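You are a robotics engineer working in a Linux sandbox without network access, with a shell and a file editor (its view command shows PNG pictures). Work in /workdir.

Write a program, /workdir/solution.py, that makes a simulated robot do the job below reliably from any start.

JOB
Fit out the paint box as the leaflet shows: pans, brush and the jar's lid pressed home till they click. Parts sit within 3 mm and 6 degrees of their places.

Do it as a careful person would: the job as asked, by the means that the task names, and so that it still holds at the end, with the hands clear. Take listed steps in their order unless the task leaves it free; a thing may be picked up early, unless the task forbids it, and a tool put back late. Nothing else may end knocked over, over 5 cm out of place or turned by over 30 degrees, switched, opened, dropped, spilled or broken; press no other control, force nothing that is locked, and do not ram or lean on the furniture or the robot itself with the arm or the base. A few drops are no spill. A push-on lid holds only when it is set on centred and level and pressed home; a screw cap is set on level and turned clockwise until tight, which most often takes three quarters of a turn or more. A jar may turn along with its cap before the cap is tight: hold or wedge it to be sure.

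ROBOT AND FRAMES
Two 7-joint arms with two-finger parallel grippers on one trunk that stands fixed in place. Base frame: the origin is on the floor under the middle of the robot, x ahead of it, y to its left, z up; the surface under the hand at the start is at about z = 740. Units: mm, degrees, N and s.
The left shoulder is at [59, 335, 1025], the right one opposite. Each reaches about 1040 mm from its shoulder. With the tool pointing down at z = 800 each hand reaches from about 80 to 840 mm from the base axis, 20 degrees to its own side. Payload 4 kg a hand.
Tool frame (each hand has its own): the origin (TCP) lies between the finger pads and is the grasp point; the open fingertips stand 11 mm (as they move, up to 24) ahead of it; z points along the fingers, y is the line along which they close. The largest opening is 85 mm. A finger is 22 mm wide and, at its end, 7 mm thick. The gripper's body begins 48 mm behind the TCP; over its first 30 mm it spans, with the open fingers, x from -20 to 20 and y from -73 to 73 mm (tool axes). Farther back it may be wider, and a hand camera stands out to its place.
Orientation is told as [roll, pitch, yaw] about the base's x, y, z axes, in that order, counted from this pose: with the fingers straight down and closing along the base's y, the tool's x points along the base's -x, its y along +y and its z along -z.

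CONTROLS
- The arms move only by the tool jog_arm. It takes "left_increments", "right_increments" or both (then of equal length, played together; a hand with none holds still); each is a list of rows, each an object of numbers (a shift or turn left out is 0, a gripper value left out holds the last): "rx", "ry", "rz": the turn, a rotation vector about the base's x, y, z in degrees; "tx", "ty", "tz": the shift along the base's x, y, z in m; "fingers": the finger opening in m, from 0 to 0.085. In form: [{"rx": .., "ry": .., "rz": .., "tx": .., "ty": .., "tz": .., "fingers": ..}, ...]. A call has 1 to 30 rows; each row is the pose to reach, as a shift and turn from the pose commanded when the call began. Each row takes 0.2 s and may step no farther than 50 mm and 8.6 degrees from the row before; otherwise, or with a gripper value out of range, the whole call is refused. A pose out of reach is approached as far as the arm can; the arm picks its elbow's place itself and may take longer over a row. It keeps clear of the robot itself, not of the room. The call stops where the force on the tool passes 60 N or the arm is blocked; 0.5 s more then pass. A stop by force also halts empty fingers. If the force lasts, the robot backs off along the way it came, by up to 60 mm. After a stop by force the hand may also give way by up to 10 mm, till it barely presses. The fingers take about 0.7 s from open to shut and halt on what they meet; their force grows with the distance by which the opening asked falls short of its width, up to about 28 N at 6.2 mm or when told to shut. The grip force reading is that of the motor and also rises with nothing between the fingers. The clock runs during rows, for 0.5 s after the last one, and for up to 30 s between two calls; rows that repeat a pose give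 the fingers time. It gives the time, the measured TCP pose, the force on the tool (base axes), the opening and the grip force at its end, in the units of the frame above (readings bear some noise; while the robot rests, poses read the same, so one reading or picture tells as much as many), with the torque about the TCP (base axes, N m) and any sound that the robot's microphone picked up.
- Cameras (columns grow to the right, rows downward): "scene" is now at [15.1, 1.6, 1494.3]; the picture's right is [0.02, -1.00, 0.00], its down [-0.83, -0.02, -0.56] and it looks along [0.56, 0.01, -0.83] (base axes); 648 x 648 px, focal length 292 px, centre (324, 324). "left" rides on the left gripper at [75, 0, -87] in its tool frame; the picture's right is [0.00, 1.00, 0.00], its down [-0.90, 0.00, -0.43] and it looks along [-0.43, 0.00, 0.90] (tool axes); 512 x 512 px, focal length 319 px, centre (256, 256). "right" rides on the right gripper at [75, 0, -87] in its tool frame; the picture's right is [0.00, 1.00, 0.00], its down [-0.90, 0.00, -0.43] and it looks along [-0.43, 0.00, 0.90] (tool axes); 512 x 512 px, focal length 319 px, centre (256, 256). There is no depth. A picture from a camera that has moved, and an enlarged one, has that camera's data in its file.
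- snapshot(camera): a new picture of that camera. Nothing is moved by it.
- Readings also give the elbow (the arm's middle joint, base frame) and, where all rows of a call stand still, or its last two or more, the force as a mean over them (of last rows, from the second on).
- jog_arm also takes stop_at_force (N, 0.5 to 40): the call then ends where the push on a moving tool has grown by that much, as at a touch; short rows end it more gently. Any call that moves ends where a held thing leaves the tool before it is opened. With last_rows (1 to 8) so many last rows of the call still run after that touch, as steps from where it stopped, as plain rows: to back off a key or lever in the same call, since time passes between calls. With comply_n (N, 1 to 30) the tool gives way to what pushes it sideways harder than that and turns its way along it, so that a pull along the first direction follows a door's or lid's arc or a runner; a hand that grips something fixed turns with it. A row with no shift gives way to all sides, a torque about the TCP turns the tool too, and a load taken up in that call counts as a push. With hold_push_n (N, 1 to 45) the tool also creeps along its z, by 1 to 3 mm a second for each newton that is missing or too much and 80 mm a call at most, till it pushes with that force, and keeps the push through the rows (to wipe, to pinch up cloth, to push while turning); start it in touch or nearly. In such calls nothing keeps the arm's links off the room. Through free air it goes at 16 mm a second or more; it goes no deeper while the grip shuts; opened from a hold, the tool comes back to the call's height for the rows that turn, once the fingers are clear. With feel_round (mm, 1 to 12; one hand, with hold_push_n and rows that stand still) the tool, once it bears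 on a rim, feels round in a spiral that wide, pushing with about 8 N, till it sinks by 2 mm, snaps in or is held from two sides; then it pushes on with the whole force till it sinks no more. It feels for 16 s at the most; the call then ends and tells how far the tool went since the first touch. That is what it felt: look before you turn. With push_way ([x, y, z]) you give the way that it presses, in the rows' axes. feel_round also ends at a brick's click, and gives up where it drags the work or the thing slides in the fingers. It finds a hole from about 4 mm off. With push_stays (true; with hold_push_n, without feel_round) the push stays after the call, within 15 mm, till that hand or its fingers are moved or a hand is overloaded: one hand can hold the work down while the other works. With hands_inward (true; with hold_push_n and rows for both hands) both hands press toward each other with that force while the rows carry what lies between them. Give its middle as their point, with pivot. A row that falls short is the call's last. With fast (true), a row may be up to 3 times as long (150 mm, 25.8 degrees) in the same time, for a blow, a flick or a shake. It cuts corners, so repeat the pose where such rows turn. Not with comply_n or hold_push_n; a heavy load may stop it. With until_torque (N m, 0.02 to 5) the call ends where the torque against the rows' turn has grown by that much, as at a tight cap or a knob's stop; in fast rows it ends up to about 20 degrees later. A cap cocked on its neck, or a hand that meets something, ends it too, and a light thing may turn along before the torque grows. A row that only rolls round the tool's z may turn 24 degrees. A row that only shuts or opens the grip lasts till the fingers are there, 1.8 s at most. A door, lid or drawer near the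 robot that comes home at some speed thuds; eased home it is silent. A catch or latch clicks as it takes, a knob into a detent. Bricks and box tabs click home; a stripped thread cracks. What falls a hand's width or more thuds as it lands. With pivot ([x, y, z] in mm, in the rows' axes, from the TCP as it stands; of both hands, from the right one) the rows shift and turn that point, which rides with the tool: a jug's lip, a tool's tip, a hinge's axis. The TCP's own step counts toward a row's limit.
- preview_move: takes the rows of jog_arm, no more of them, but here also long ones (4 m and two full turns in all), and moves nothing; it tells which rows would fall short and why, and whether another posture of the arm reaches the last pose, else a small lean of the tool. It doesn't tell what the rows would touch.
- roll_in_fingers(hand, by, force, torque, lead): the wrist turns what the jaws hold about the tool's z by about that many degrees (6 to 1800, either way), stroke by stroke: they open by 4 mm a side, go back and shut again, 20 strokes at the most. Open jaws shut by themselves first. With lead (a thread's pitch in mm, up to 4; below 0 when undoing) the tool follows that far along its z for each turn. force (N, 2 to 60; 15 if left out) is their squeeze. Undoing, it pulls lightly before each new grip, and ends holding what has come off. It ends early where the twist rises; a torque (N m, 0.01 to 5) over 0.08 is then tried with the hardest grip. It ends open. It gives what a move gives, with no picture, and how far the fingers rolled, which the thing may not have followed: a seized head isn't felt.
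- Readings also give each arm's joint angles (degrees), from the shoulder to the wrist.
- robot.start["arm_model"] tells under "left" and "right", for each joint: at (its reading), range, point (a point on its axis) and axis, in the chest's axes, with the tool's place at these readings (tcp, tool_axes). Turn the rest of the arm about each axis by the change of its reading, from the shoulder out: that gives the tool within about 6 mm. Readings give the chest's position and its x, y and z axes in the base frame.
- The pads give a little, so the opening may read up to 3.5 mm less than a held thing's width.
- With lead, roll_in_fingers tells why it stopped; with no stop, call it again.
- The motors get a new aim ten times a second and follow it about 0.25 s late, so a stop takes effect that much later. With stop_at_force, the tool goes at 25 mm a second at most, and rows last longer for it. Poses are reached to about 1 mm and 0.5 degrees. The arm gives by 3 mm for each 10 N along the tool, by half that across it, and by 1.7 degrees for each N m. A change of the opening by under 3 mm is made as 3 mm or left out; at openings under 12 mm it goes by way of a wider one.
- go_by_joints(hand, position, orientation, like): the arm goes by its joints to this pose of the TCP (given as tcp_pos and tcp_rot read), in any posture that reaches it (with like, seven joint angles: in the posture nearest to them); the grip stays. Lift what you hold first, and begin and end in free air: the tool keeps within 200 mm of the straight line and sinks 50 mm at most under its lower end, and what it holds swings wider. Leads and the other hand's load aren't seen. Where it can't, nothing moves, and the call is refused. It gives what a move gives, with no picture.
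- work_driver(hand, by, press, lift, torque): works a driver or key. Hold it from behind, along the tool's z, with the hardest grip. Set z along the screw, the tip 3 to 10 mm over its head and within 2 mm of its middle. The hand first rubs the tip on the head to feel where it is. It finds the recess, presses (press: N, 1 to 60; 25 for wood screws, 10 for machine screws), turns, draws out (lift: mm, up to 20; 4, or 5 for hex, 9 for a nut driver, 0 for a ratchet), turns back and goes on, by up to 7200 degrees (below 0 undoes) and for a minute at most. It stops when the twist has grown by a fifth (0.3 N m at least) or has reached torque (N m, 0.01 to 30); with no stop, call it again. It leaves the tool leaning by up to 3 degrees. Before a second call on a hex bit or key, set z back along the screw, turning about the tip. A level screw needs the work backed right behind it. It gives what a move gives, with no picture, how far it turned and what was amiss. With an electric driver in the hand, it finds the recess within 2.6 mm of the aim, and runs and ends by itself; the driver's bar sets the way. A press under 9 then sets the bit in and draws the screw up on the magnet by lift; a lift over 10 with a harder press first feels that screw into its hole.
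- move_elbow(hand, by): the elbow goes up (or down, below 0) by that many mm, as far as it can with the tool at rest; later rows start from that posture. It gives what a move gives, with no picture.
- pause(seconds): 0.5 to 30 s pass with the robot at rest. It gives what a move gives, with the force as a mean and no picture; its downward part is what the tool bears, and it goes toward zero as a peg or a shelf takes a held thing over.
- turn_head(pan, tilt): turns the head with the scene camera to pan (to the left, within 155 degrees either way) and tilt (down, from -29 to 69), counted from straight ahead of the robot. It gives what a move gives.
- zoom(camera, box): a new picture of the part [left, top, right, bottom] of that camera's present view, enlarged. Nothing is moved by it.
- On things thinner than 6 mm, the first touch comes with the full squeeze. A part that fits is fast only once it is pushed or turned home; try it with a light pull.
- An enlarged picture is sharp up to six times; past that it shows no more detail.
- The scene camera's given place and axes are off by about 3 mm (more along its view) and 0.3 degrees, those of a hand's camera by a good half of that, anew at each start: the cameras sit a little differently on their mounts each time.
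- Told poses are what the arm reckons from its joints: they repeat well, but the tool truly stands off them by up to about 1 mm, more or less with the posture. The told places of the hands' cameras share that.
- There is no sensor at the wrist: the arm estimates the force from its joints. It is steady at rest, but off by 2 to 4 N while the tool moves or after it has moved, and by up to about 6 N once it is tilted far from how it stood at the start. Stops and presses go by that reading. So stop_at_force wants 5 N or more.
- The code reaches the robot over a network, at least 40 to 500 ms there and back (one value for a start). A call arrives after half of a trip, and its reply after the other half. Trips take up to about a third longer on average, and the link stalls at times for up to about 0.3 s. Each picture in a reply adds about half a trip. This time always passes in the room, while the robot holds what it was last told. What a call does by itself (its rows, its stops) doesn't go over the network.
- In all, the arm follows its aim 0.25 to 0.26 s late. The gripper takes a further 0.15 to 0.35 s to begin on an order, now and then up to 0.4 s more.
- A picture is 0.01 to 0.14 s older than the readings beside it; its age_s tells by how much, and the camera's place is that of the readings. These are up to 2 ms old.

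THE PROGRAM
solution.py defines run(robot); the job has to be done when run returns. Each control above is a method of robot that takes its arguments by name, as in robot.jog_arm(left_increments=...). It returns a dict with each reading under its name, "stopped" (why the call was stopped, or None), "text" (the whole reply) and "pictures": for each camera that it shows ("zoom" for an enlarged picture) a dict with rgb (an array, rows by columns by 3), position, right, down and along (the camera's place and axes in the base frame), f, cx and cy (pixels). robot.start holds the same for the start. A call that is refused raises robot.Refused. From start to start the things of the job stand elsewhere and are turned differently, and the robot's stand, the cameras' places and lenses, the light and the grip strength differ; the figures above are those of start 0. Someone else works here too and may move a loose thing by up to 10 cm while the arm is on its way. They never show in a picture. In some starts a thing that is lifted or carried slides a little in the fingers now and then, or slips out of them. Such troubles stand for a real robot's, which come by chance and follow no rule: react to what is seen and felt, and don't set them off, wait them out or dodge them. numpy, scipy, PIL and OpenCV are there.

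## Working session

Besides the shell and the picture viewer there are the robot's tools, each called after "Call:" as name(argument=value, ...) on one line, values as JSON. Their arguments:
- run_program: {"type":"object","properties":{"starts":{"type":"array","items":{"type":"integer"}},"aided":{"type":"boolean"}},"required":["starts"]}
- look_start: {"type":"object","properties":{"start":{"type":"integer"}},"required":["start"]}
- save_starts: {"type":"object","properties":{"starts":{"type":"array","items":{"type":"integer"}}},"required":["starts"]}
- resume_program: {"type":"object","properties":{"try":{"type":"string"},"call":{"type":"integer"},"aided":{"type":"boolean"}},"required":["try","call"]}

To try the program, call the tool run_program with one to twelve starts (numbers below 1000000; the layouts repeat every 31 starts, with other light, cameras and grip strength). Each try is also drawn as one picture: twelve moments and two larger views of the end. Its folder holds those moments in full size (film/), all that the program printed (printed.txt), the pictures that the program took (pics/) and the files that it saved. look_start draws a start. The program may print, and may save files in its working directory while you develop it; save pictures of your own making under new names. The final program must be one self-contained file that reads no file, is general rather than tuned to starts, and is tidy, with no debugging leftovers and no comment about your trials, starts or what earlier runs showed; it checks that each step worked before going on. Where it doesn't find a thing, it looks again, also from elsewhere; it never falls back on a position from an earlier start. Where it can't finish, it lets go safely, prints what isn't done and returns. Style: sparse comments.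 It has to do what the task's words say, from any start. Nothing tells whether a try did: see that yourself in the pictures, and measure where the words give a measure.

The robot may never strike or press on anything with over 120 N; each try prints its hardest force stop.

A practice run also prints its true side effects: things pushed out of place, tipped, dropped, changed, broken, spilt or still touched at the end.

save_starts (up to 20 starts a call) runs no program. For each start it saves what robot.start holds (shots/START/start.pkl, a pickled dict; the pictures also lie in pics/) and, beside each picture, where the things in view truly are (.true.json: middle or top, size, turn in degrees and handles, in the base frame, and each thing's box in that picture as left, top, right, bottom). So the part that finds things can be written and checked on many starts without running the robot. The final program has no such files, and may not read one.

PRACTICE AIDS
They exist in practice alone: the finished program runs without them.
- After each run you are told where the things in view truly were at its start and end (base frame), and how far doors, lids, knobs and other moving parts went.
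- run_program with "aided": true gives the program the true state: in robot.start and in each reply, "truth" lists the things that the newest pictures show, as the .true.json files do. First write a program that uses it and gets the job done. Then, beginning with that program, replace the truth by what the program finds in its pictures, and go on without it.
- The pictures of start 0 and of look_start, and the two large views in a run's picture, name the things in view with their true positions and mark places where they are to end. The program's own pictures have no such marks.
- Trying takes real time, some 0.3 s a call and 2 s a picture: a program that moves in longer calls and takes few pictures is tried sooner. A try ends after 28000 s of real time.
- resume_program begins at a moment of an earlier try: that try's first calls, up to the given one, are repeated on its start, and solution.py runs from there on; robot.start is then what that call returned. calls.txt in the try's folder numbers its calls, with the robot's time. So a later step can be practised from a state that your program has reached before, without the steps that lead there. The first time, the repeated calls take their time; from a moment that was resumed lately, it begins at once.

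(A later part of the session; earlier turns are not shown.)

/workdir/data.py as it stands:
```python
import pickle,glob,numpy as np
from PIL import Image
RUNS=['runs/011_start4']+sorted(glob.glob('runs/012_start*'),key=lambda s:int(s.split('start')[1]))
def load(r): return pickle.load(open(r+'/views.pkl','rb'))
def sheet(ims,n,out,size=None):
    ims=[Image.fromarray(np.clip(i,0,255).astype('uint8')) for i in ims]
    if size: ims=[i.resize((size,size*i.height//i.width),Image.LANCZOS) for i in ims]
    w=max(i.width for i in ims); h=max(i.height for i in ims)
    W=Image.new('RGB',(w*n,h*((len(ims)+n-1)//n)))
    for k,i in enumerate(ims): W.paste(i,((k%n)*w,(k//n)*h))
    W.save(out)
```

View /workdir/runs/014_start4/film.png

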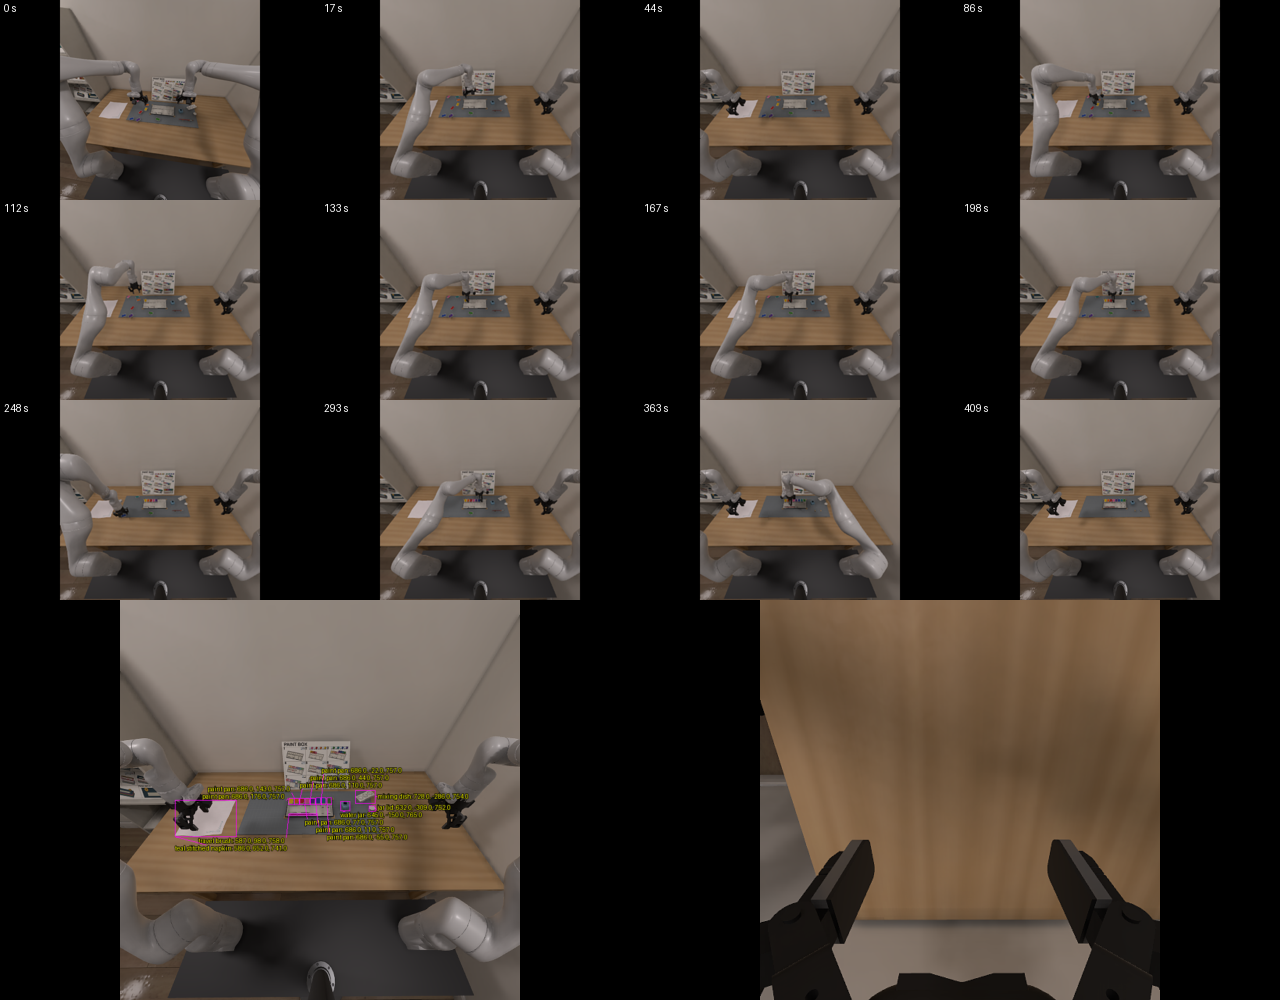

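```bash
cd /workdir; cut -c1-200 runs/014_start4/log.txt | sed -n '76,110p'; echo ...; grep -n "take \['brush" runs/014_start4/log.txt | head -1;  cut -c1-200 runs/014_start4/log.txt | awk '/take \[.brush/{f=1} f{print; n++} n>22{exit}'; for s in 0 4 7; do echo $s; grep -E "miss|fit_held|snap'|feel_round|!!" runs/014_start$s/log.txt | grep -v "find_part !!\|fit_box !!\|no grip"| cut -c1-190; done
```

```text
  plan left lean 0 w45 op61 yaw 84 spot None 0.0s
  #27 t86 l n1  [628.4, 260.9, 809.0] [0.0, -0.1, 83.9] F [-0.2, 0.4, -0.1] op 61.2  
  #28 t88 l n9 {'stop_at_force': 10} [628.9, 261.7, 775.6] [0.0, -0.5, 83.6] F [-1.5, 0.3, -0.6] op 61.2  
  #29 t90 l n1  [628.6, 261.8, 776.2] [0.0, -0.5, 83.6] F [-2.1, 0.8, -1.3] op 44.8  
insert ['left', 'pan 1']
  #30 t92 l n5  [684.1, 175.4, 802.8] [0.2, -0.3, 89.9] F [-1.1, 1.1, -0.6] op 44.8  
  #31 snapshot {'camera': 'left'} 
  fit_box (array([642.83,  61.48, 745.76,   0.02,   0.03,  -0.29]), 0.7) 0.2s
  #32 zoom {'camera': 'left', 'box': [163, 210, 346, 393]} 
  fit_held pan 1 slip [ 0.73 -0.37  0.27 -0.   -0.69 -0.26] q0.95 truth [684.0, 175.0, 781.0] y-90.0 t0 err [ 0.39  0.98 -0.99] 0.1s
  #33 t94 l n1  [686.2, 176.5, 789.0] [-0.1, 0.7, 89.8] F [-0.4, 0.2, -1.6] op 44.8  
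  #34 t96 l n1  [684.5, 175.0, 788.1] [-0.1, 0.2, 89.8] F [0.4, 0.6, -0.8] op 44.8  
  #35 t96 l n1  [685.5, 175.9, 787.8] [-0.1, 0.3, 89.8] F [-0.2, -0.6, -0.5] op 44.8  
  #36 t98 l n1  [685.0, 176.4, 788.7] [0.3, 0.8, 89.8] F [0.2, 0.2, -1.0] op 44.8  
  settle [685.18 175.77 788.07] err [-0.37  0.24 -0.04] [-0.18  0.63  0.63]
  #37 t100 l n11 {'stop_at_force': 7} [685.7, 176.4, 781.4] [0.3, 0.5, 89.8] F [0.3, 1.2, 1.5] op 44.8 stopped in row 9 (left hand): the force on the tool changed  
  #38 t104 l n14 {'stop_at_force': 22} [685.4, 176.4, 780.0] [0.2, 0.2, 89.8] F [-0.3, 1.3, 1.3] op 44.8 stopped in row 12 (left hand): the force on the tool changed ['heard: snap']
  #39 t105 l n1  [685.3, 175.3, 780.0] [0.2, 0.3, 89.8] F [0.2, 1.3, -0.1] op 52.8  
  #40 t106 l n3  [685.2, 175.8, 824.3] [0.2, 0.3, 89.8] F [0.8, -0.2, -1.2] op 52.8  
  #41 snapshot {'camera': 'left'} 
  fit_box (array([642.78,  60.89, 745.9 ,   0.06,   0.08,  -0.31]), 0.7) 0.3s
  #42 zoom {'camera': 'left', 'box': [176, 182, 329, 335]} 
  fit_closely pan 1 [685.77 176.05 764.07   0.61  -0.4  179.94] q0.96 truth [685.0, 175.0, 757.0] y-90.0 t0 err [0.72 1.08 0.07] 0.1s
  miss pan 1 [0.25 0.61 0.1  0.19 0.31 0.25] 0.0s
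take ['pan 2']
  plan left lean 0 w45 op61 yaw 197 spot None 0.0s
  #43 t112 l n16  [700.1, 263.1, 889.6] [0.2, 0.2, -162.8] F [0.0, -0.4, -1.1] op 52.8  
  #44 snapshot {'camera': 'left'} 
  find_part pan 2 [697.98 262.75 759.71   0.09   0.19 107.19] s0.61 0.5s
  find_part pan 7 [751.84 288.46 758.71  -0.06  -0.06 112.72] s0.51 0.2s
  plan left lean 0 w45 op61 yaw 197 spot None 0.0s
  #45 t114 l n2  [698.0, 262.5, 820.1] [0.1, -0.2, -162.7] F [1.4, 0.8, -0.9] op 60.8  
  #46 zoom {'camera': 'left', 'box': [177, 179, 330, 332]} 
  fit_closely pan 2 [698.54 262.71 759.7   -0.15  -0.17 107.21] q0.97 truth [698.0, 262.0, 753.0] y18.0 t0 err [ 0.56  0.72 -0.3 ] 0.1s
  plan left lean 0 w45 op61 yaw 197 spot None 0.0s
...
330:take ['brush']
take ['brush']
  plan right lean 0 w7 op23 yaw -89 spot None 0.0s
  #180 t341 r n7  [544.3, -201.2, 886.1] [0.3, 0.0, -88.9] F [1.2, 0.9, -0.3] op 52.8  
  #181 snapshot {'camera': 'right'} 
  find_part brush [ 537.42 -200.08  756.35   -0.82    0.03    0.22] s0.30 0.5s
  plan right lean 0 w7 op23 yaw -90 spot None 0.0s
  #182 t343 r n2  [536.9, -198.7, 823.5] [-0.2, -1.0, -89.8] F [0.7, -0.6, 0.1] op 22.8  
  #183 zoom {'camera': 'right', 'box': [86, 51, 425, 390]} 
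  fit_closely brush [ 537.76 -199.97  757.63   -0.45    0.03    0.14] q0.93 truth [537.0, -200.0, 758.0] y-90.0 t15 err [ 0.76  0.03 -0.37] 0.1s
  plan right lean 0 w7 op23 yaw -90 spot None 0.0s
  #184 t344 r n1  [538.1, -199.9, 815.3] [-0.1, -0.4, -89.8] F [1.3, 0.3, 2.2] op 22.8  
  #185 t347 r n9 {'stop_at_force': 10} [538.0, -199.3, 779.9] [-0.1, -0.4, -89.8] F [1.7, 0.2, 0.7] op 22.8  
  #186 t348 r n1  [538.0, -199.5, 780.0] [-0.1, -0.4, -89.8] F [2.0, -0.1, 0.6] op 6.8  
insert ['right', 'brush']
  #187 t352 r n11  [589.9, 98.4, 801.9] [-0.1, 0.2, -89.8] F [1.8, -2.1, 0.1] op 6.8  
  #188 snapshot {'camera': 'right'} 
  fit_box (array([643.47,  60.77, 745.28,   0.11,   0.22,   0.12]), 0.8) 0.2s
  #189 zoom {'camera': 'right', 'box': [49, 45, 460, 456]} 
  fit_held brush slip [ 0.06  0.18 -1.91  0.15 -1.28  0.23] q0.97 truth [590.0, 98.0, 780.0] y-90.0 t15 err [ 0.1  -0.38 -2.37] 0.1s
  #190 t354 r n1  [587.7, 98.3, 788.4] [-0.7, 1.6, -90.3] F [1.4, 0.3, -0.3] op 6.8  
  #191 t355 r n1  [587.3, 99.2, 786.6] [-0.5, 1.5, -90.0] F [1.9, -0.6, -0.5] op 6.8  
  #192 t356 r n1  [587.6, 98.3, 788.0] [-0.4, 1.5, -90.0] F [1.0, -0.3, -0.1] op 6.8  
  #193 t357 r n1  [587.3, 99.3, 787.5] [-0.4, 1.5, -90.0] F [1.0, -0.5, -0.2] op 6.8  
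0
  fit_held pan 1 slip [-0.04 -0.06  0.42  0.06 -0.58  0.35] q0.96 truth [684.0, 26.0, 781.0] y-90.0 t0 err [-0.08 -0.12  0.11] 0.1s
  #38 t112 l n14 {'stop_at_force': 22} [685.4, 25.1, 778.9] [0.3, 0.3, 89.9] F [0.7, 0.6, 2.4] op 45.0 stopped in row 12 (left hand): the force on the tool changed ['heard: snap']
  miss pan 1 [0.07 0.5  0.08 0.38 0.24 0.13] 0.0s
  take !! pan 2 isn't seen
  fit_held pan 2 slip [-0.01 -0.32 -0.03  0.19 -0.27 -0.68] q0.96 truth [685.0, -9.0, 781.0] y89.0 t0 err [0.46 0.51 0.13] 0.1s
  #65 t169 l n5 {'hold_push_n': 12, 'feel_round': 3, 'push_way': [0, 0, -1]} [685.4, -6.7, 779.8] [0.2, 3.8, 90.0] F [-0.3, 0.4, 0.5] op 45.0 stopped in row 5 (left hand): it sank and bears 
  miss pan 2 [0.03 0.62 0.32 0.19 0.08 0.13] 0.0s
  fit_held pan 3 slip [ 0.52 -1.22  1.22 -0.13 -0.91 -0.48] q0.97 truth [685.0, -41.0, 781.0] y90.0 t1 err [ 0.55  0.01 -0.32] 0.1s
  #85 t206 l n5 {'hold_push_n': 12, 'feel_round': 3, 'push_way': [0, 0, -1]} [684.6, -35.4, 779.0] [0.5, 12.8, 90.2] F [-1.6, 0.8, 2.2] op 45.3 stopped in row 5 (left hand): it sank and bear
  miss pan 3 [ 0.32  0.03  1.48 -1.2   0.58  0.93] 0.0s
  fit_held pan 3 slip [ 0.66 -0.41 -1.61 -0.57 -0.82 -0.19] q0.95 truth [686.0, -40.0, 780.0] y90.0 t0 err [-0.75 -1.02 -0.43] 0.1s
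  #111 t267 r n14 {'stop_at_force': 22} [685.5, -41.2, 779.1] [0.4, 0.4, -89.9] F [-0.6, -1.4, 1.4] op 45.0 stopped in row 13 (right hand): the force on the tool change ['heard: snap']
  miss pan 3 [ 0.02 -0.24  0.39  0.04  0.12 -0.1 ] 0.0s
  fit_held pan 4 slip [-0.72 -0.21  0.07 -0.43 -1.23  0.03] q0.99 truth [685.0, -73.0, 779.0] y90.0 t2 err [ 0.31 -0.27  1.09] 0.1s
  #132 t311 l n14 {'stop_at_force': 22} [686.1, -68.6, 783.1] [0.6, 17.4, 90.5] F [-0.2, 0.2, 0.3] op 45.3 stopped in row 14 (left hand): the force on the tool changed ['heard: snap']
  miss pan 4 [ 0.01  0.29  0.24 -1.87  0.2  -0.1 ] 0.0s
  fit_held pan 5 slip [ -1.62  -0.21  -3.63   0.28 -10.28  -0.43] q0.84 truth [686.0, -106.0, 780.0] y90.0 t4 err [ 0.61  1.82 -2.72] 0.1s
  miss pan 5 [ 0.01 -0.12  1.17 -0.69 -0.09 -0.81] 0.0s
  fit_held pan 5 slip [-0.14 -0.01 -0.61  0.34 -0.76  0.1 ] q0.93 truth [687.0, -105.0, 781.0] y90.0 t0 err [-0.86 -1.13 -0.6 ] 0.1s
  #175 t389 r n14 {'stop_at_force': 22} [685.8, -107.6, 779.5] [-0.2, 0.5, -90.0] F [0.1, -0.7, 0.4] op 45.0 stopped in row 14 (right hand): the force on the tool change ['heard: snap']
  miss pan 5 [ 0.1  -0.64  0.09  0.18  0.06 -0.04] 0.0s
  fit_held pan 6 slip [ 0.55 -0.15 -0.57 -0.35 -0.52 -0.22] q0.95 truth [685.0, -138.0, 782.0] y-90.0 t0 err [-0.02 -1.52 -1.4 ] 0.1s
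  #195 t425 r n5 {'hold_push_n': 12, 'feel_round': 3, 'push_way': [0, 0, -1]} [684.7, -140.1, 779.3] [0.4, -0.1, -89.9] F [-0.6, 0.7, 1.5] op 45.0 stopped in row 5 (right hand): it sank and 
  miss pan 6 [ 0.16 -0.89 -0.16  0.37 -0.06  0.31] 0.0s
  fit_held pan 7 slip [ 0.19 -0.43 -1.01  0.09 -1.11  0.08] q0.96 truth [515.0, 0.0, 781.0] y-90.0 t1 err [ 0.41  0.28 -0.69] 0.1s
  fit_held pan 7 slip [ 0.31 -0.21 -0.07 -0.02 -0.99 -0.28] q0.94 truth [684.0, -172.0, 781.0] y-90.0 t0 err [-0.05 -0.89 -1.41] 0.1s
  #231 t498 r n5 {'hold_push_n': 12, 'feel_round': 3, 'push_way': [0, 0, -1]} [684.4, -174.5, 778.9] [0.2, 0.8, -89.4] F [-0.4, 2.9, 1.9] op 45.3 stopped in row 5 (right hand): it sank and b
  miss pan 7 [ 0.03 -0.68 -0.13  0.28 -0.12  0.45] 0.0s
  fit_held pan 8 slip [ 0.87 -0.26 -3.38  0.14 -1.39 -0.26] q0.97 truth [684.0, -206.0, 778.0] y-90.0 t1 err [-0.29 -0.56 -0.68] 0.1s
  #251 t535 r n5 {'hold_push_n': 12, 'feel_round': 3, 'push_way': [0, 0, -1]} [684.4, -205.8, 782.0] [0.1, 0.7, -89.7] F [-1.2, 0.1, 1.9] op 45.0 stopped in row 5 (right hand): it sank and b
  miss pan 8 [-2.66 -0.55  0.11 -0.04  0.13  0.35] 0.0s
4
  fit_held pan 1 slip [ 0.73 -0.37  0.27 -0.   -0.69 -0.26] q0.95 truth [684.0, 175.0, 781.0] y-90.0 t0 err [ 0.39  0.98 -0.99] 0.1s
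  #38 t104 l n14 {'stop_at_force': 22} [685.4, 176.4, 780.0] [0.2, 0.2, 89.8] F [-0.3, 1.3, 1.3] op 44.8 stopped in row 12 (left hand): the force on the tool changed ['heard: snap']
  miss pan 1 [0.25 0.61 0.1  0.19 0.31 0.25] 0.0s
  fit_held pan 2 slip [ 0.76 -0.12  0.02 -0.06 -0.63 -0.07] q0.94 truth [685.0, 143.0, 780.0] y-90.0 t0 err [ 0.42  0.45 -0.06] 0.1s
  #58 t137 l n14 {'stop_at_force': 22} [685.6, 142.0, 779.0] [0.4, 0.6, 89.6] F [-0.2, 0.9, 0.8] op 45.2 stopped in row 12 (left hand): the force on the tool changed ['heard: snap']
  miss pan 2 [-0.21  0.27  0.42  0.22  0.03  0.18] 0.0s
  fit_held pan 3 slip [-0.3  -0.06  0.37 -0.1  -0.41  0.01] q0.97 truth [685.0, 109.0, 781.0] y-90.0 t0 err [1.03 0.33 0.13] 0.1s
  #78 t167 l n14 {'stop_at_force': 22} [685.9, 110.7, 778.8] [0.0, 0.5, 89.9] F [0.0, 0.5, 0.8] op 45.2 stopped in row 13 (left hand): the force on the tool changed ['heard: snap']
  miss pan 3 [-0.17  0.61 -0.04 -0.01  0.07 -0.04] 0.0s
  fit_held pan 4 slip [-0.24 -0.22 -0.66  0.25 -0.24 -0.31] q0.91 truth [685.0, 76.0, 781.0] y-90.0 t1 err [ 1.27  1.15 -0.74] 0.1s
  #98 t198 l n14 {'stop_at_force': 22} [686.2, 76.0, 779.6] [-0.3, 0.0, 90.1] F [-0.7, 0.0, 0.5] op 44.8 stopped in row 12 (left hand): the force on the tool changed ['heard: snap']
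  miss pan 4 [0.76 0.56 0.91 0.22 0.03 0.24] 0.0s
  fit_held pan 5 slip [ 0.25 -0.45 -0.01 -0.35 -0.3   0.28] q0.92 truth [686.0, 42.0, 780.0] y-90.0 t1 err [ 0.58  1.58 -0.79] 0.1s
  #119 t232 l n5 {'hold_push_n': 12, 'feel_round': 3, 'push_way': [0, 0, -1]} [686.8, 44.8, 779.0] [0.4, 0.2, 89.9] F [-0.9, -0.1, 0.0] op 44.8 stopped in row 5 (left hand): it sank and bear
  miss pan 5 [-0.13  0.81 -0.01 -0.26 -0.05 -0.02] 0.0s
  fit_held pan 6 slip [ 1.02  0.08  0.39 -0.08 -0.94  0.08] q0.94 truth [686.0, 11.0, 780.0] y-90.0 t1 err [0.5  0.91 0.  ] 0.1s
  #137 t265 l n14 {'stop_at_force': 22} [686.7, 11.4, 779.5] [0.2, 4.7, 90.2] F [-0.5, 2.0, -0.3] op 44.8 stopped in row 13 (left hand): the force on the tool changed ['heard: snap']
  miss pan 6 [-0.03  0.55  0.16 -0.17 -0.16  0.16] 0.0s
  fit_held pan 7 slip [-0.39 -0.82  0.84  0.06 -1.12 -0.11] q0.95 truth [686.0, -22.0, 780.0] y90.0 t2 err [1.15 0.53 0.47] 0.1s
  #154 t297 l n14 {'stop_at_force': 22} [686.6, -19.5, 780.6] [-0.1, 9.4, 89.4] F [-1.0, -0.5, 0.2] op 45.2 stopped in row 14 (left hand): the force on the tool changed ['heard: snap']
  miss pan 7 [ 0.24  0.62  0.76 -1.13  0.36  0.08] 0.0s
  fit_held pan 8 slip [ 0.64 -0.23 -0.95 -0.27 -0.47  0.02] q0.98 truth [686.0, -55.0, 780.0] y90.0 t0 err [ 0.04 -1.04 -0.77] 0.1s
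  #175 t334 r n14 {'stop_at_force': 22} [686.7, -56.8, 778.5] [-0.3, 0.3, -89.9] F [1.5, 0.3, 1.3] op 44.8 stopped in row 12 (right hand): the force on the tool change ['heard: snap']
  miss pan 8 [-2.11 -0.64  0.15 -0.37 -0.21 -0.13] 0.0s
  fit_held brush slip [ 0.06  0.18 -1.91  0.15 -1.28  0.23] q0.97 truth [590.0, 98.0, 780.0] y-90.0 t15 err [ 0.1  -0.38 -2.37] 0.1s
  #194 t360 r n10 {'stop_at_force': 7} [587.7, 98.8, 778.6] [-0.4, 1.0, -90.0] F [0.0, -1.6, 2.2] op 6.8 stopped in row 10 (right hand): the force on the tool change ['heard: snap']
  miss brush [-0.31 -0.49 -4.22 -0.48  0.03 -0.09] 0.0s
7
  fit_held pan 1 slip [ 0.24 -0.   -0.59  0.1  -0.75  0.03] q0.95 truth [734.0, 175.0, 781.0] y90.0 t0 err [-0.13  1.01 -0.97] 0.1s
  #36 t109 l n14 {'stop_at_force': 22} [735.0, 176.4, 779.0] [-0.3, 0.6, 89.8] F [0.8, 0.0, 1.6] op 44.8 stopped in row 14 (left hand): the force on the tool changed ['heard: snap']
  miss pan 1 [-0.52  0.34 -0.34  0.25  0.27 -0.09] 0.0s
  fit_held pan 2 slip [-0.43  0.09  0.54 -0.41 -0.54 -0.03] q1.00 truth [566.0, 1.0, 782.0] y-90.0 t1 err [-0.54 -0.2  -0.03] 0.1s
  fit_held pan 2 slip [ 0.53  0.51 -0.14  0.13 -0.57  0.17] q0.98 truth [735.0, 142.0, 781.0] y-90.0 t0 err [ 0.23  0.98 -1.31] 0.1s
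  #73 t169 l n14 {'stop_at_force': 22} [735.8, 142.3, 779.4] [0.1, 0.5, 89.8] F [-0.1, -0.4, 1.2] op 44.8 stopped in row 14 (left hand): the force on the tool changed ['heard: snap']
  miss pan 2 [-0.69  0.71 -0.78  0.23  0.19  0.12] 0.0s
  fit_held pan 3 slip [ 0.34  0.21 -0.75  0.18 -0.49  0.17] q0.97 truth [735.0, 109.0, 780.0] y-90.0 t0 err [-0.1   0.39 -0.92] 0.1s
  #94 t200 l n5 {'hold_push_n': 12, 'feel_round': 3, 'push_way': [0, 0, -1]} [734.5, 110.5, 779.0] [-0.3, -0.4, 89.8] F [-0.2, -0.7, 0.8] op 44.8 stopped in row 5 (left hand): it sank and be
  miss pan 3 [-0.11  0.7   0.24  0.34  0.22  0.03] 0.0s
  fit_held pan 4 slip [ 0.13  0.05 -0.95  0.15 -0.82  0.03] q0.96 truth [734.0, 76.0, 780.0] y90.0 t0 err [ 0.23  0.82 -0.19] 0.1s
  #114 t231 l n14 {'stop_at_force': 22} [734.3, 79.2, 780.2] [-0.5, 4.7, 89.7] F [0.7, -1.5, 2.2] op 44.8 stopped in row 14 (left hand): the force on the tool changed ['heard: snap']
  miss pan 4 [-0.46  0.75  0.04  0.1  -0.05 -0.1 ] 0.0s
  fit_held pan 5 slip [-1.33 -0.37 -1.46  0.01 -2.3  -0.05] q0.98 truth [735.0, 43.0, 779.0] y-90.0 t3 err [-0.08 -0.51 -0.08] 0.1s
  #134 t260 l n14 {'stop_at_force': 22} [734.5, 48.0, 782.7] [0.0, 14.4, 89.7] F [1.0, -2.5, 1.4] op 44.8 stopped in row 14 (left hand): the force on the tool changed ['heard: snap']
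  miss pan 5 [ 0.06  0.61  0.27 -2.11  0.47 -0.14] 0.0s
  insert !! the part slipped out of the fingers
  fit_held pan 6 slip [-1.08 -0.31  0.19 -0.07 -0.82  0.1 ] q0.98 truth [734.0, 10.0, 779.0] y-90.0 t2 err [ 0.26 -0.42  0.64] 0.1s
  #166 t308 l n14 {'stop_at_force': 22} [735.1, 14.5, 781.9] [0.2, 17.2, 89.9] F [1.1, -1.4, 1.5] op 45.1 stopped in row 14 (left hand): the force on the tool changed ['heard: snap']
  miss pan 6 [-0.16  1.22  0.01 -2.38  0.81 -0.14] 0.0s
  fit_held pan 7 slip [-0.82  0.28  0.77 -0.01  0.05  0.18] q0.94 truth [563.0, 0.0, 783.0] y90.0 t0 err [ 0.22 -0.05 -0.57] 0.1s
  fit_held pan 7 slip [ -8.49   0.11  -7.32   0.1  -32.6    0.16] q0.73 truth [734.0, -23.0, 781.0] y90.0 t2 err [ 0.49 -4.02 -4.2 ] 0.5s
  miss pan 7 [0.1  2.05 2.11 9.7  1.12 1.09] 0.0s
  fit_held pan 7 slip [-2.17  0.8   0.66  0.47  0.51  0.29] q0.71 truth [735.0, -21.0, 781.0] y90.0 t1 err [ 1.09 -0.01 -0.48] 0.6s
  #224 t396 r n14 {'stop_at_force': 22} [736.2, -27.3, 781.3] [-0.5, 16.2, -89.8] F [0.9, -0.2, 1.9] op 44.8 stopped in row 14 (right hand): the force on the tool change ['heard: snap']
  miss pan 7 [-0.23 -1.45 -0.08  2.71 -0.29 -0.01] 0.0s
  fit_held pan 8 slip [-0.6   0.75  0.5   0.36 -1.14  0.06] q0.88 truth [736.0, -54.0, 781.0] y90.0 t2 err [ 0.88 -0.28  0.21] 0.1s
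  #242 t427 r n5 {'hold_push_n': 12, 'feel_round': 3, 'push_way': [0, 0, -1]} [735.5, -59.4, 780.8] [-0.4, 13.5, -89.9] F [-1.0, 0.8, 2.5] op 44.8 stopped in row 5 (right hand): it sank and 
  miss pan 8 [-2.65 -0.47 -0.21  2.31 -0.37  0.03] 0.0s
  fit_held pan 8 slip [-1.94  0.82  0.23  0.28 -3.63  0.34] q0.85 truth [739.0, -55.0, 779.0] y90.0 t5 err [ 0.94 -0.48  0.52] 0.1s
  #263 t459 r n5 {'hold_push_n': 12, 'feel_round': 3, 'push_way': [0, 0, -1]} [735.9, -60.0, 781.6] [-0.5, 20.1, -90.2] F [0.7, 0.4, 1.0] op 44.8 stopped in row 5 (right hand): it sank and b
  miss pan 8 [-0.39 -0.24  0.16  5.17 -1.09 -0.07] 0.0s
  fit_held brush slip [-2.16 -0.31 -5.47 -0.25 -2.83 -0.15] q0.97 truth [638.0, 97.0, 781.0] y-90.0 t15 err [ 0.28  1.93 -6.35] 0.1s
  #283 t486 r n14 {'stop_at_force': 22} [637.2, 99.0, 779.5] [-0.5, 11.3, -89.5] F [0.7, -2.0, 2.4] op 6.6 stopped in row 14 (right hand): the force on the tool change ['heard: snap']
  miss brush [-0.51  1.86 -8.68  0.69  0.22 -0.01] 0.0s
```

```bash
cd /workdir; cat dev.py; for s in 0 4 7; do echo $s; grep -B1 -E "miss " runs/014_start$s/log.txt | grep fit_closely | cut -c14-190; grep feel_round runs/014_start$s/log.txt | cut -c80-100,140-400; done; ls runs/014_start0 runs/014_start0/pics | head -40
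```

```text
import glob
def source(): return ''.join(open(f).read() for f in sorted(glob.glob('/workdir/src/[a-z]_*.py')))
exec(compile(source(),'sol','exec'),globals())
from data import *
np.set_printoptions(precision=2,suppress=True,linewidth=170)
def overlay(view,edges,pose,solids=(),blockers=(),im=None,col=(255,0,0)):
    if im is None: im=(np.clip(view.rgb/np.percentile(view.rgb,99.5),0,1)**.8*255).astype('uint8').copy()
    try: sc=EdgeScan(view,edges,pose,solids,blockers,1)
    except NotSeen: return im
    for u in sc.pixels: cv2.circle(im,tuple((u*16).astype(int)),12,col,-1,cv2.LINE_AA,4)
    return im
def told(p):
    T=shift(*p['tcp']);T[:3,:3]=Rotation.from_euler('xyz',p['rot'],degrees=True).as_matrix()@np.diag([-1.,1,-1]);return T
def tipz(w): return 11+57.15*(math.sqrt(1-(w/114.3-.0932)**2)-.7598)
def fingers(T,w):
    t=tipz(w);L=[cuboid((-24,24),(-75,75),(-120,-44))]
    for s in(-1,1): L+=[cuboid((-11,11),(s*w/2,s*(w/2+8)),(t-20,t)),cuboid((-14,14),(s*w/2,s*(w/2+16)),(t-40,t-20)),cuboid((-20,20),(s*(w/2-10),s*75),(-50,t-40))]
    return [x.moved(T) for x in L]
FITS=pickle.load(open('/workdir/boxfits.pkl','rb'))
def vw(r,p):
    h=p.get('hand','scene');f=FITS[r]
    if h not in f['white']: return None
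    return View(p,f['mount'].get(h,np.eye(4)),f['white'][h])
def hsv(c): return cv2.cvtColor(np.float32(c).reshape(1,1,3),cv2.COLOR_RGB2HSV)[0,0]
0
 pan 1 [685.54  25.42 763.84   0.34   0.31   0.  ] q0.97 truth [685.0, 26.0, 757.0] y-90.0 t0 err [ 0.5  -0.54 -0.16] 0.1s
 pan 2 [685.58  -7.97 763.74   0.39  -0.27 179.89] q0.95 truth [685.0, -8.0, 757.0] y90.0 t0 err [ 0.55  0.05 -0.26] 0.1s
 pan 3 [685.8  -40.92 765.29  -1.22   0.72   0.7 ] q0.94 truth [686.0, -40.0, 758.0] y91.0 t0 err [-0.29 -1.07  0.29] 0.2s
 pan 3 [685.21 -40.45 763.93  -0.08   0.19   0.15] q1.00 truth [686.0, -40.0, 757.0] y90.0 t0 err [-0.82 -0.46 -0.07] 0.2s
 pan 4 [686.04 -73.36 763.99  -1.97   0.28  -0.13] q0.87 truth [686.0, -73.0, 757.0] y90.0 t0 err [ 0.01 -0.6  -0.  ] 0.1s
 pan 5 [ 686.28 -106.59  764.96   -0.72    0.     -0.85] q0.97 truth [686.0, -106.0, 758.0] y89.0 t0 err [ 0.28 -0.68 -0.04] 0.1s
 pan 5 [ 685.58 -106.55  763.75    0.1     0.07    0.09] q0.99 truth [686.0, -106.0, 757.0] y90.0 t0 err [-0.43 -0.53 -0.25] 0.1s
 pan 6 [ 684.43 -140.61  763.8     0.19   -0.18    0.26] q0.97 truth [685.0, -140.0, 757.0] y-90.0 t0 err [-0.55 -0.58 -0.2 ] 0.1s
 pan 7 [ 684.34 -173.59  763.7     0.12   -0.15    0.47] q1.00 truth [685.0, -173.0, 757.0] y-90.0 t0 err [-0.65 -0.57 -0.3 ] 0.2s
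 pan 8 [ 684.21 -205.5   763.99   -0.1     0.35    0.29] q0.96 truth [685.0, -205.0, 757.0] y-90.0 t0 err [-0.84 -0.51 -0.01] 0.1s
85.4, -6.7, 779.8] [0.0 stopped in row 5 (left hand): it sank and bears again, or is ['the left tool went since the first touch: [-0.6, 0.4, -3.9]', 'heard: snap']
84.6, -35.4, 779.0] [45.3 stopped in row 5 (left hand): it sank and bears again, or is ['the left tool went since the first touch: [-0.9, 4.3, -6.1]']
684.7, -140.1, 779.3]op 45.0 stopped in row 5 (right hand): it sank and bears again, or i ['the right tool went since the first touch: [-1.3, -2.5, -4.8]', 'heard: snap']
684.4, -174.5, 778.9]p 45.3 stopped in row 5 (right hand): it sank and bears again, or i ['the right tool went since the first touch: [-0.5, -1.8, -4.7]', 'heard: snap']
684.4, -205.8, 782.0]p 45.0 stopped in row 5 (right hand): it sank and bears again, or i ['the right tool went since the first touch: [-3.0, -0.6, -5.0]', 'heard: snap']
4
 pan 1 [685.77 176.05 764.07   0.61  -0.4  179.94] q0.96 truth [685.0, 175.0, 757.0] y-90.0 t0 err [0.72 1.08 0.07] 0.1s
 pan 2 [685.68 143.01 764.27   0.31   0.17  -0.15] q0.97 truth [685.0, 142.0, 757.0] y-90.0 t0 err [0.66 1.05 0.27] 0.1s
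 pan 3 [686.11 110.01 764.07   0.3   -0.24 179.63] q0.98 truth [685.0, 109.0, 757.0] y-90.0 t0 err [1.09 1.03 0.07] 0.2s
 pan 4 [686.57  76.82 764.21   0.29  -0.64 179.91] q0.97 truth [686.0, 76.0, 757.0] y-90.0 t0 err [0.54 0.86 0.21] 0.1s
 pan 5 [686.66  44.71 763.72   0.23   0.17 179.76] q0.99 truth [686.0, 44.0, 757.0] y-90.0 t0 err [ 0.64  0.7  -0.28] 0.1s
 pan 6 [686.8   11.38 763.75   0.02   0.05  -0.13] q0.97 truth [686.0, 11.0, 757.0] y-90.0 t0 err [ 0.79  0.38 -0.25] 0.1s
 pan 7 [686.97 -21.96 764.04  -0.96   0.6   -0.19] q0.97 truth [686.0, -23.0, 757.0] y90.0 t0 err [0.89 0.93 0.04] 0.2s
 pan 8 [686.23 -55.48 763.29  -0.22   0.06  -0.02] q0.92 truth [686.0, -55.0, 757.0] y90.0 t0 err [ 0.22 -0.5  -0.71] 0.1s
 brush [587.23  98.26 750.65  -0.36   0.18   0.05] q0.98 truth [587.0, 98.0, 758.0] y-90.0 t15 err [ 0.23  0.26 -7.35] 0.1s
686.8, 44.8, 779.0] [44.8 stopped in row 5 (left hand): it sank and bears again, or is ['the left tool went since the first touch: [-0.5, 2.5, -5.1]', 'heard: snap']
7
 pan 1 [734.91 175.15 763.52   0.18   0.26  -0.23] q0.91 truth [735.0, 175.0, 757.0] y90.0 t0 err [-0.12  0.17 -0.48] 0.1s
 pan 2 [735.16 142.12 763.27   0.27   0.14  -0.16] q0.98 truth [736.0, 142.0, 757.0] y-90.0 t0 err [-0.86  0.15 -0.73] 0.2s
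 pan 3 [734.19 109.91 763.78   0.33   0.23   0.01] q0.98 truth [735.0, 110.0, 757.0] y-90.0 t0 err [-0.84 -0.05 -0.22] 0.1s
 pan 4 [734.15  76.59 763.53   0.14   0.02  -0.14] q0.99 truth [735.0, 77.0, 757.0] y90.0 t0 err [-0.85 -0.39 -0.47] 0.1s
 pan 5 [734.54  43.77 763.65  -2.01   0.57  -0.21] q0.91 truth [735.0, 44.0, 757.0] y-90.0 t0 err [-0.53 -0.47 -0.35] 0.1s
 pan 6 [734.65  10.76 763.6    1.54   3.59 179.66] q0.88 truth [735.0, 10.0, 757.0] y-90.0 t0 err [-0.47  0.48 -0.39] 0.1s
 pan 7 [735.86 -20.82 765.65   9.63   1.21   1.36] q0.90 truth [735.0, -20.0, 760.0] y91.0 t12 err [ 0.7   0.35 -1.25] 0.1s
 pan 7 [736.31 -22.9  763.85   2.59  -0.11   0.37] q0.85 truth [736.0, -22.0, 757.0] y90.0 t0 err [ 0.32 -0.58 -0.15] 0.9s
 pan 8 [736.31 -55.63 763.65   2.26  -0.06   0.42] q0.87 truth [736.0, -55.0, 757.0] y90.0 t0 err [ 0.32 -0.35 -0.34] 0.1s
 pan 8 [736.03 -55.02 763.89   5.15  -0.7    0.19] q0.83 truth [736.0, -55.0, 757.0] y90.0 t0 err [ 0.11  0.61 -0.08] 0.9s
 brush [637.02 100.53 747.15   0.69   0.5    0.28] q0.99 truth [637.0, 98.0, 758.0] y-90.0 t15 err [  0.02   2.53 -10.85] 0.1s
34.5, 110.5, 779.0] [p 44.8 stopped in row 5 (left hand): it sank and bears again, or is ['the left tool went since the first touch: [-0.9, 2.1, -4.7]', 'heard: snap']
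735.5, -59.4, 780.8] op 44.8 stopped in row 5 (right hand): it sank and bears again, or i ['the right tool went since the first touch: [-4.0, -0.1, -5.3]', 'heard: snap']
735.9, -60.0, 781.6] p 44.8 stopped in row 5 (right hand): it sank and bears again, or i ['the right tool went since the first touch: [-4.1, -0.1, -5.8]', 'heard: snap']
runs/014_start0:
calls.txt
film
film.png
log.txt
pics
printed.txt
rec.pkl
solution.py

runs/014_start0/pics:
000_left.json
000_left.png
000_right.json
000_right.png
000_scene.json
000_scene.png
005_scene.json
005_scene.png
006_zoom.json
006_zoom.png
007_zoom.json
007_zoom.png
008_zoom.json
008_zoom.png
009_zoom.json
009_zoom.png
013_left.json
013_left.png
016_left.json
016_left.png
020_right.json
020_right.png
023_right.json
023_right.png
027_scene.json
027_scene.png
028_zoom.json
028_zoom.png
029_zoom.json
```

```bash
cd /workdir; awk '/^take \[.pan 2/{f=1} f{print; n++} n>14{exit}' runs/014_start0/log.txt | cut -c1-200; echo; grep -n "slipped" -B12 -A22 runs/014_start7/log.txt | cut -c1-220; grep -n "pan 7 slip \[ -8.49" -B8 -A18 runs/014_start7/log.txt | cut -c1-220
```

```text
take ['pan 2']
  plan right lean 20 w45 op61 yaw -116 spot None 0.0s
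  #43 t121 l n16  [420.6, 500.6, 951.4] [0.1, 0.4, 89.9] F [0.0, -0.9, -1.2] op 84.9  
  #44 t126 r n19  [721.7, 58.4, 884.2] [8.9, 12.9, -114.6] F [-0.2, -1.2, -0.8] op 85.2  
  #45 snapshot {'camera': 'right'} 
  find_part pan 2 [755.44  77.75 759.54   0.03   0.6  154.42] s0.69 0.3s
  find_part pan 7 [743.43 172.13 758.8   -0.16   0.22  77.61] s0.58 0.2s
  plan left lean 8 w28 op44 yaw 154 spot [515.4   50.27  -0.12] 0.6s
  #46 t132 r n19  [419.6, -500.4, 949.8] [0.2, 0.7, -89.9] F [-1.1, -0.7, 0.5] op 85.2  
  #47 t137 l n16  [747.8, 81.2, 822.4] [0.1, 7.8, 154.6] F [0.3, 0.7, -0.1] op 44.0  
  #48 zoom {'camera': 'left', 'box': [187, 187, 324, 324]} 
  fit_closely pan 2 [766.4   76.76 756.18 -39.19 -27.78 166.26] q0.08 truth [684.0, 114.0, 753.0] y63.0 t0 err [ 85.57 -35.28  -2.75] 1.0s
  find_part !! pan 2 isn't seen
  take !! pan 2 isn't seen
recover []

264-  find_part pan 6 [656.23 451.91 758.98   0.02   0.07 169.31] s0.45 0.3s
265-  plan left lean 16 w45 op61 yaw 79 spot None 0.0s
266-  #141 t269 l n3  [659.1, 468.1, 820.2] [-0.4, 16.3, 79.6] F [0.5, -1.3, 0.9] op 60.9  
267-  #142 zoom {'camera': 'left', 'box': [184, 191, 327, 334]} 
268-  fit_closely pan 6 [656.25 450.96 757.13  -1.68  20.68 168.48] q1.00 truth [656.0, 450.0, 751.0] y-101.0 t14 err [ 0.23 -0.73 -0.66] 0.1s
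269-  plan left lean 16 w45 op61 yaw 79 spot None 0.0s
270-  #143 t271 l n2  [659.3, 475.2, 801.7] [-2.7, 29.4, 78.2] F [0.3, -2.6, 0.6] op 60.9  
271-  #144 t274 l n9 {'stop_at_force': 10} [656.2, 458.6, 774.8] [-2.9, 29.8, 78.6] F [-0.5, -1.4, 0.7] op 60.9  
272-  #145 t275 l n1  [657.2, 458.5, 772.7] [-2.3, 30.0, 78.9] F [0.5, -1.2, 0.4] op 60.9  
273-  #146 t277 l n1  [657.2, 458.8, 773.1] [-2.3, 29.9, 78.9] F [0.8, -1.1, 0.3] op 44.8  
274-insert ['left', 'pan 6']
275-  #147 t279 l n15  [694.7, 244.5, 806.6] [-0.3, 23.2, 84.4] F [1.3, -1.6, -0.3] op 11.2 stopped in row 9 (left hand): the held thing left the tool;  
276:  insert !! the part slipped out of the fingers
277-recover []
278-  #148 t280 l n2  [694.2, 244.2, 856.4] [-0.4, 23.3, 84.3] F [2.0, -2.2, -0.8] op 0.0  
279-take ['pan 6']
280-  plan left lean 16 w45 op61 yaw 84 spot None 0.0s
281-  #149 t282 l n4  [694.2, 238.3, 919.9] [-0.1, -0.1, 84.5] F [0.1, -1.2, -0.6] op 0.0  
282-  #150 snapshot {'camera': 'left'} 
283-  find_part !! pan 6 isn't seen
284-  #151 t285 l n10  [694.3, 239.0, 1009.9] [0.0, 0.2, 150.0] F [0.9, -0.5, -1.5] op 0.0  
285-  #152 snapshot {'camera': 'left'} 
286-  find_part pan 6 [671.98 330.47 759.05   0.15  -0.28 162.26] s0.42 0.5s
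287-  plan left lean 16 w45 op61 yaw 72 spot None 0.0s
288-  #153 t289 l n14  [676.6, 345.5, 818.8] [0.1, 15.7, 72.2] F [0.6, -1.0, 0.1] op 61.2  
289-  #154 zoom {'camera': 'left', 'box': [182, 191, 326, 335]} 
290-  fit_closely pan 6 [672.41 330.29 759.91   0.44   1.96 162.58] q0.92 truth [673.0, 330.0, 753.0] y-107.0 t0 err [-0.66  0.13 -0.09] 0.1s
291-  plan left lean 16 w45 op61 yaw 73 spot None 0.0s
292-  #155 t290 l n1  [677.7, 344.3, 811.2] [0.1, 17.2, 72.3] F [0.8, -1.8, -0.1] op 61.2  
293-  #156 t293 l n9 {'stop_at_force': 10} [672.6, 334.4, 776.8] [0.1, 17.6, 72.8] F [0.7, -0.5, 0.6] op 61.2  
294-  #157 t295 l n1  [673.7, 334.1, 777.8] [0.1, 17.6, 72.9] F [0.4, -0.4, 2.5] op 44.8  
295-insert ['left', 'pan 6']
296-  #158 t298 l n12  [734.0, 13.7, 804.2] [0.2, 16.0, 90.2] F [0.4, -1.5, 0.0] op 44.8  
297-  #159 snapshot {'camera': 'left'} 
298-  fit_box (array([692.27,  59.19, 745.41,   0.17,   0.12,  -0.16]), 0.68) 0.2s
350-  #192 t354 r n9 {'stop_at_force': 10} [566.3, -3.3, 776.0] [0.3, 18.0, -89.5] F [-0.2, -0.6, 1.0] op 61.2  
351-  #193 t355 r n1  [565.6, -4.8, 777.4] [0.8, 18.0, -89.8] F [-0.1, -0.2, 0.4] op 61.2  
352-  #194 t357 r n1  [565.8, -4.8, 777.4] [0.7, 18.0, -89.9] F [-0.3, -0.4, 2.8] op 44.8  
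353-insert ['right', 'pan 7']
354-  #195 t359 r n7  [734.3, -27.2, 805.0] [0.1, 16.1, -90.4] F [3.3, 0.4, -0.1] op 44.8  
355-  #196 snapshot {'camera': 'right'} 
356-  fit_box (array([693.41,  58.91, 745.91,   0.03,   0.1 ,   0.09]), 0.71) 0.2s
357-  #197 zoom {'camera': 'right', 'box': [170, 224, 338, 392]} 
358:  fit_held pan 7 slip [ -8.49   0.11  -7.32   0.1  -32.6    0.16] q0.73 truth [734.0, -23.0, 781.0] y90.0 t2 err [ 0.49 -4.02 -4.2 ] 0.5s
359-  #198 t362 r n5  [735.5, -37.8, 789.5] [0.2, 48.4, -89.9] F [0.8, 0.6, 1.1] op 44.8  
360-  #199 t363 r n1  [735.6, -39.4, 789.0] [0.1, 48.6, -90.0] F [1.1, 1.0, 0.7] op 44.8  
361-  #200 t363 r n1  [735.7, -38.2, 788.9] [0.2, 48.5, -90.5] F [2.5, 1.1, 0.2] op 44.8  
362-  #201 t364 r n1  [734.2, -37.4, 788.4] [-0.6, 48.5, -90.5] F [3.1, 1.5, -0.2] op 44.8  
363-  settle [735.44 -38.3  789.  ] err [-0.01  0.42  0.21] [-1.24  0.9  -0.6 ]
364-  #202 t367 r n10 {'stop_at_force': 7} [735.7, -38.3, 781.2] [0.2, 48.5, -90.0] F [1.7, 1.9, 2.3] op 44.8 stopped in row 10 (right hand): the force on the tool change 
365-  #203 t370 r n14 {'stop_at_force': 22} [735.7, -39.0, 780.8] [0.7, 49.1, -89.4] F [1.0, 1.3, 2.4] op 44.8 stopped in row 13 (right hand): the force on the tool change 
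366-  #204 t371 r n1  [735.9, -38.4, 780.1] [0.3, 48.6, -90.2] F [0.6, 1.2, -0.8] op 52.8  
367-  #205 t372 r n3  [735.3, -72.8, 809.7] [0.3, 48.6, -90.2] F [0.4, 0.5, -0.2] op 52.8  
368-  #206 snapshot {'camera': 'right'} 
369-  fit_box (array([693.24,  58.89, 745.51,  -0.06,   0.07,   0.28]), 0.73) 0.3s
370-  #207 zoom {'camera': 'right', 'box': [183, 192, 328, 337]} 
371-  fit_closely pan 7 [735.86 -20.82 765.65   9.63   1.21   1.36] q0.90 truth [735.0, -20.0, 760.0] y91.0 t12 err [ 0.7   0.35 -1.25] 0.1s
372-  miss pan 7 [0.1  2.05 2.11 9.7  1.12 1.09] 0.0s
373-take ['pan 7']
374-  plan right lean 20 w45 op61 yaw -89 spot None 0.1s
375-  #208 t376 r n9  [719.7, -27.9, 895.0] [7.1, 3.1, -88.3] F [-0.2, -0.2, 0.6] op 52.8  
376-  #209 snapshot {'camera': 'right'} 
```

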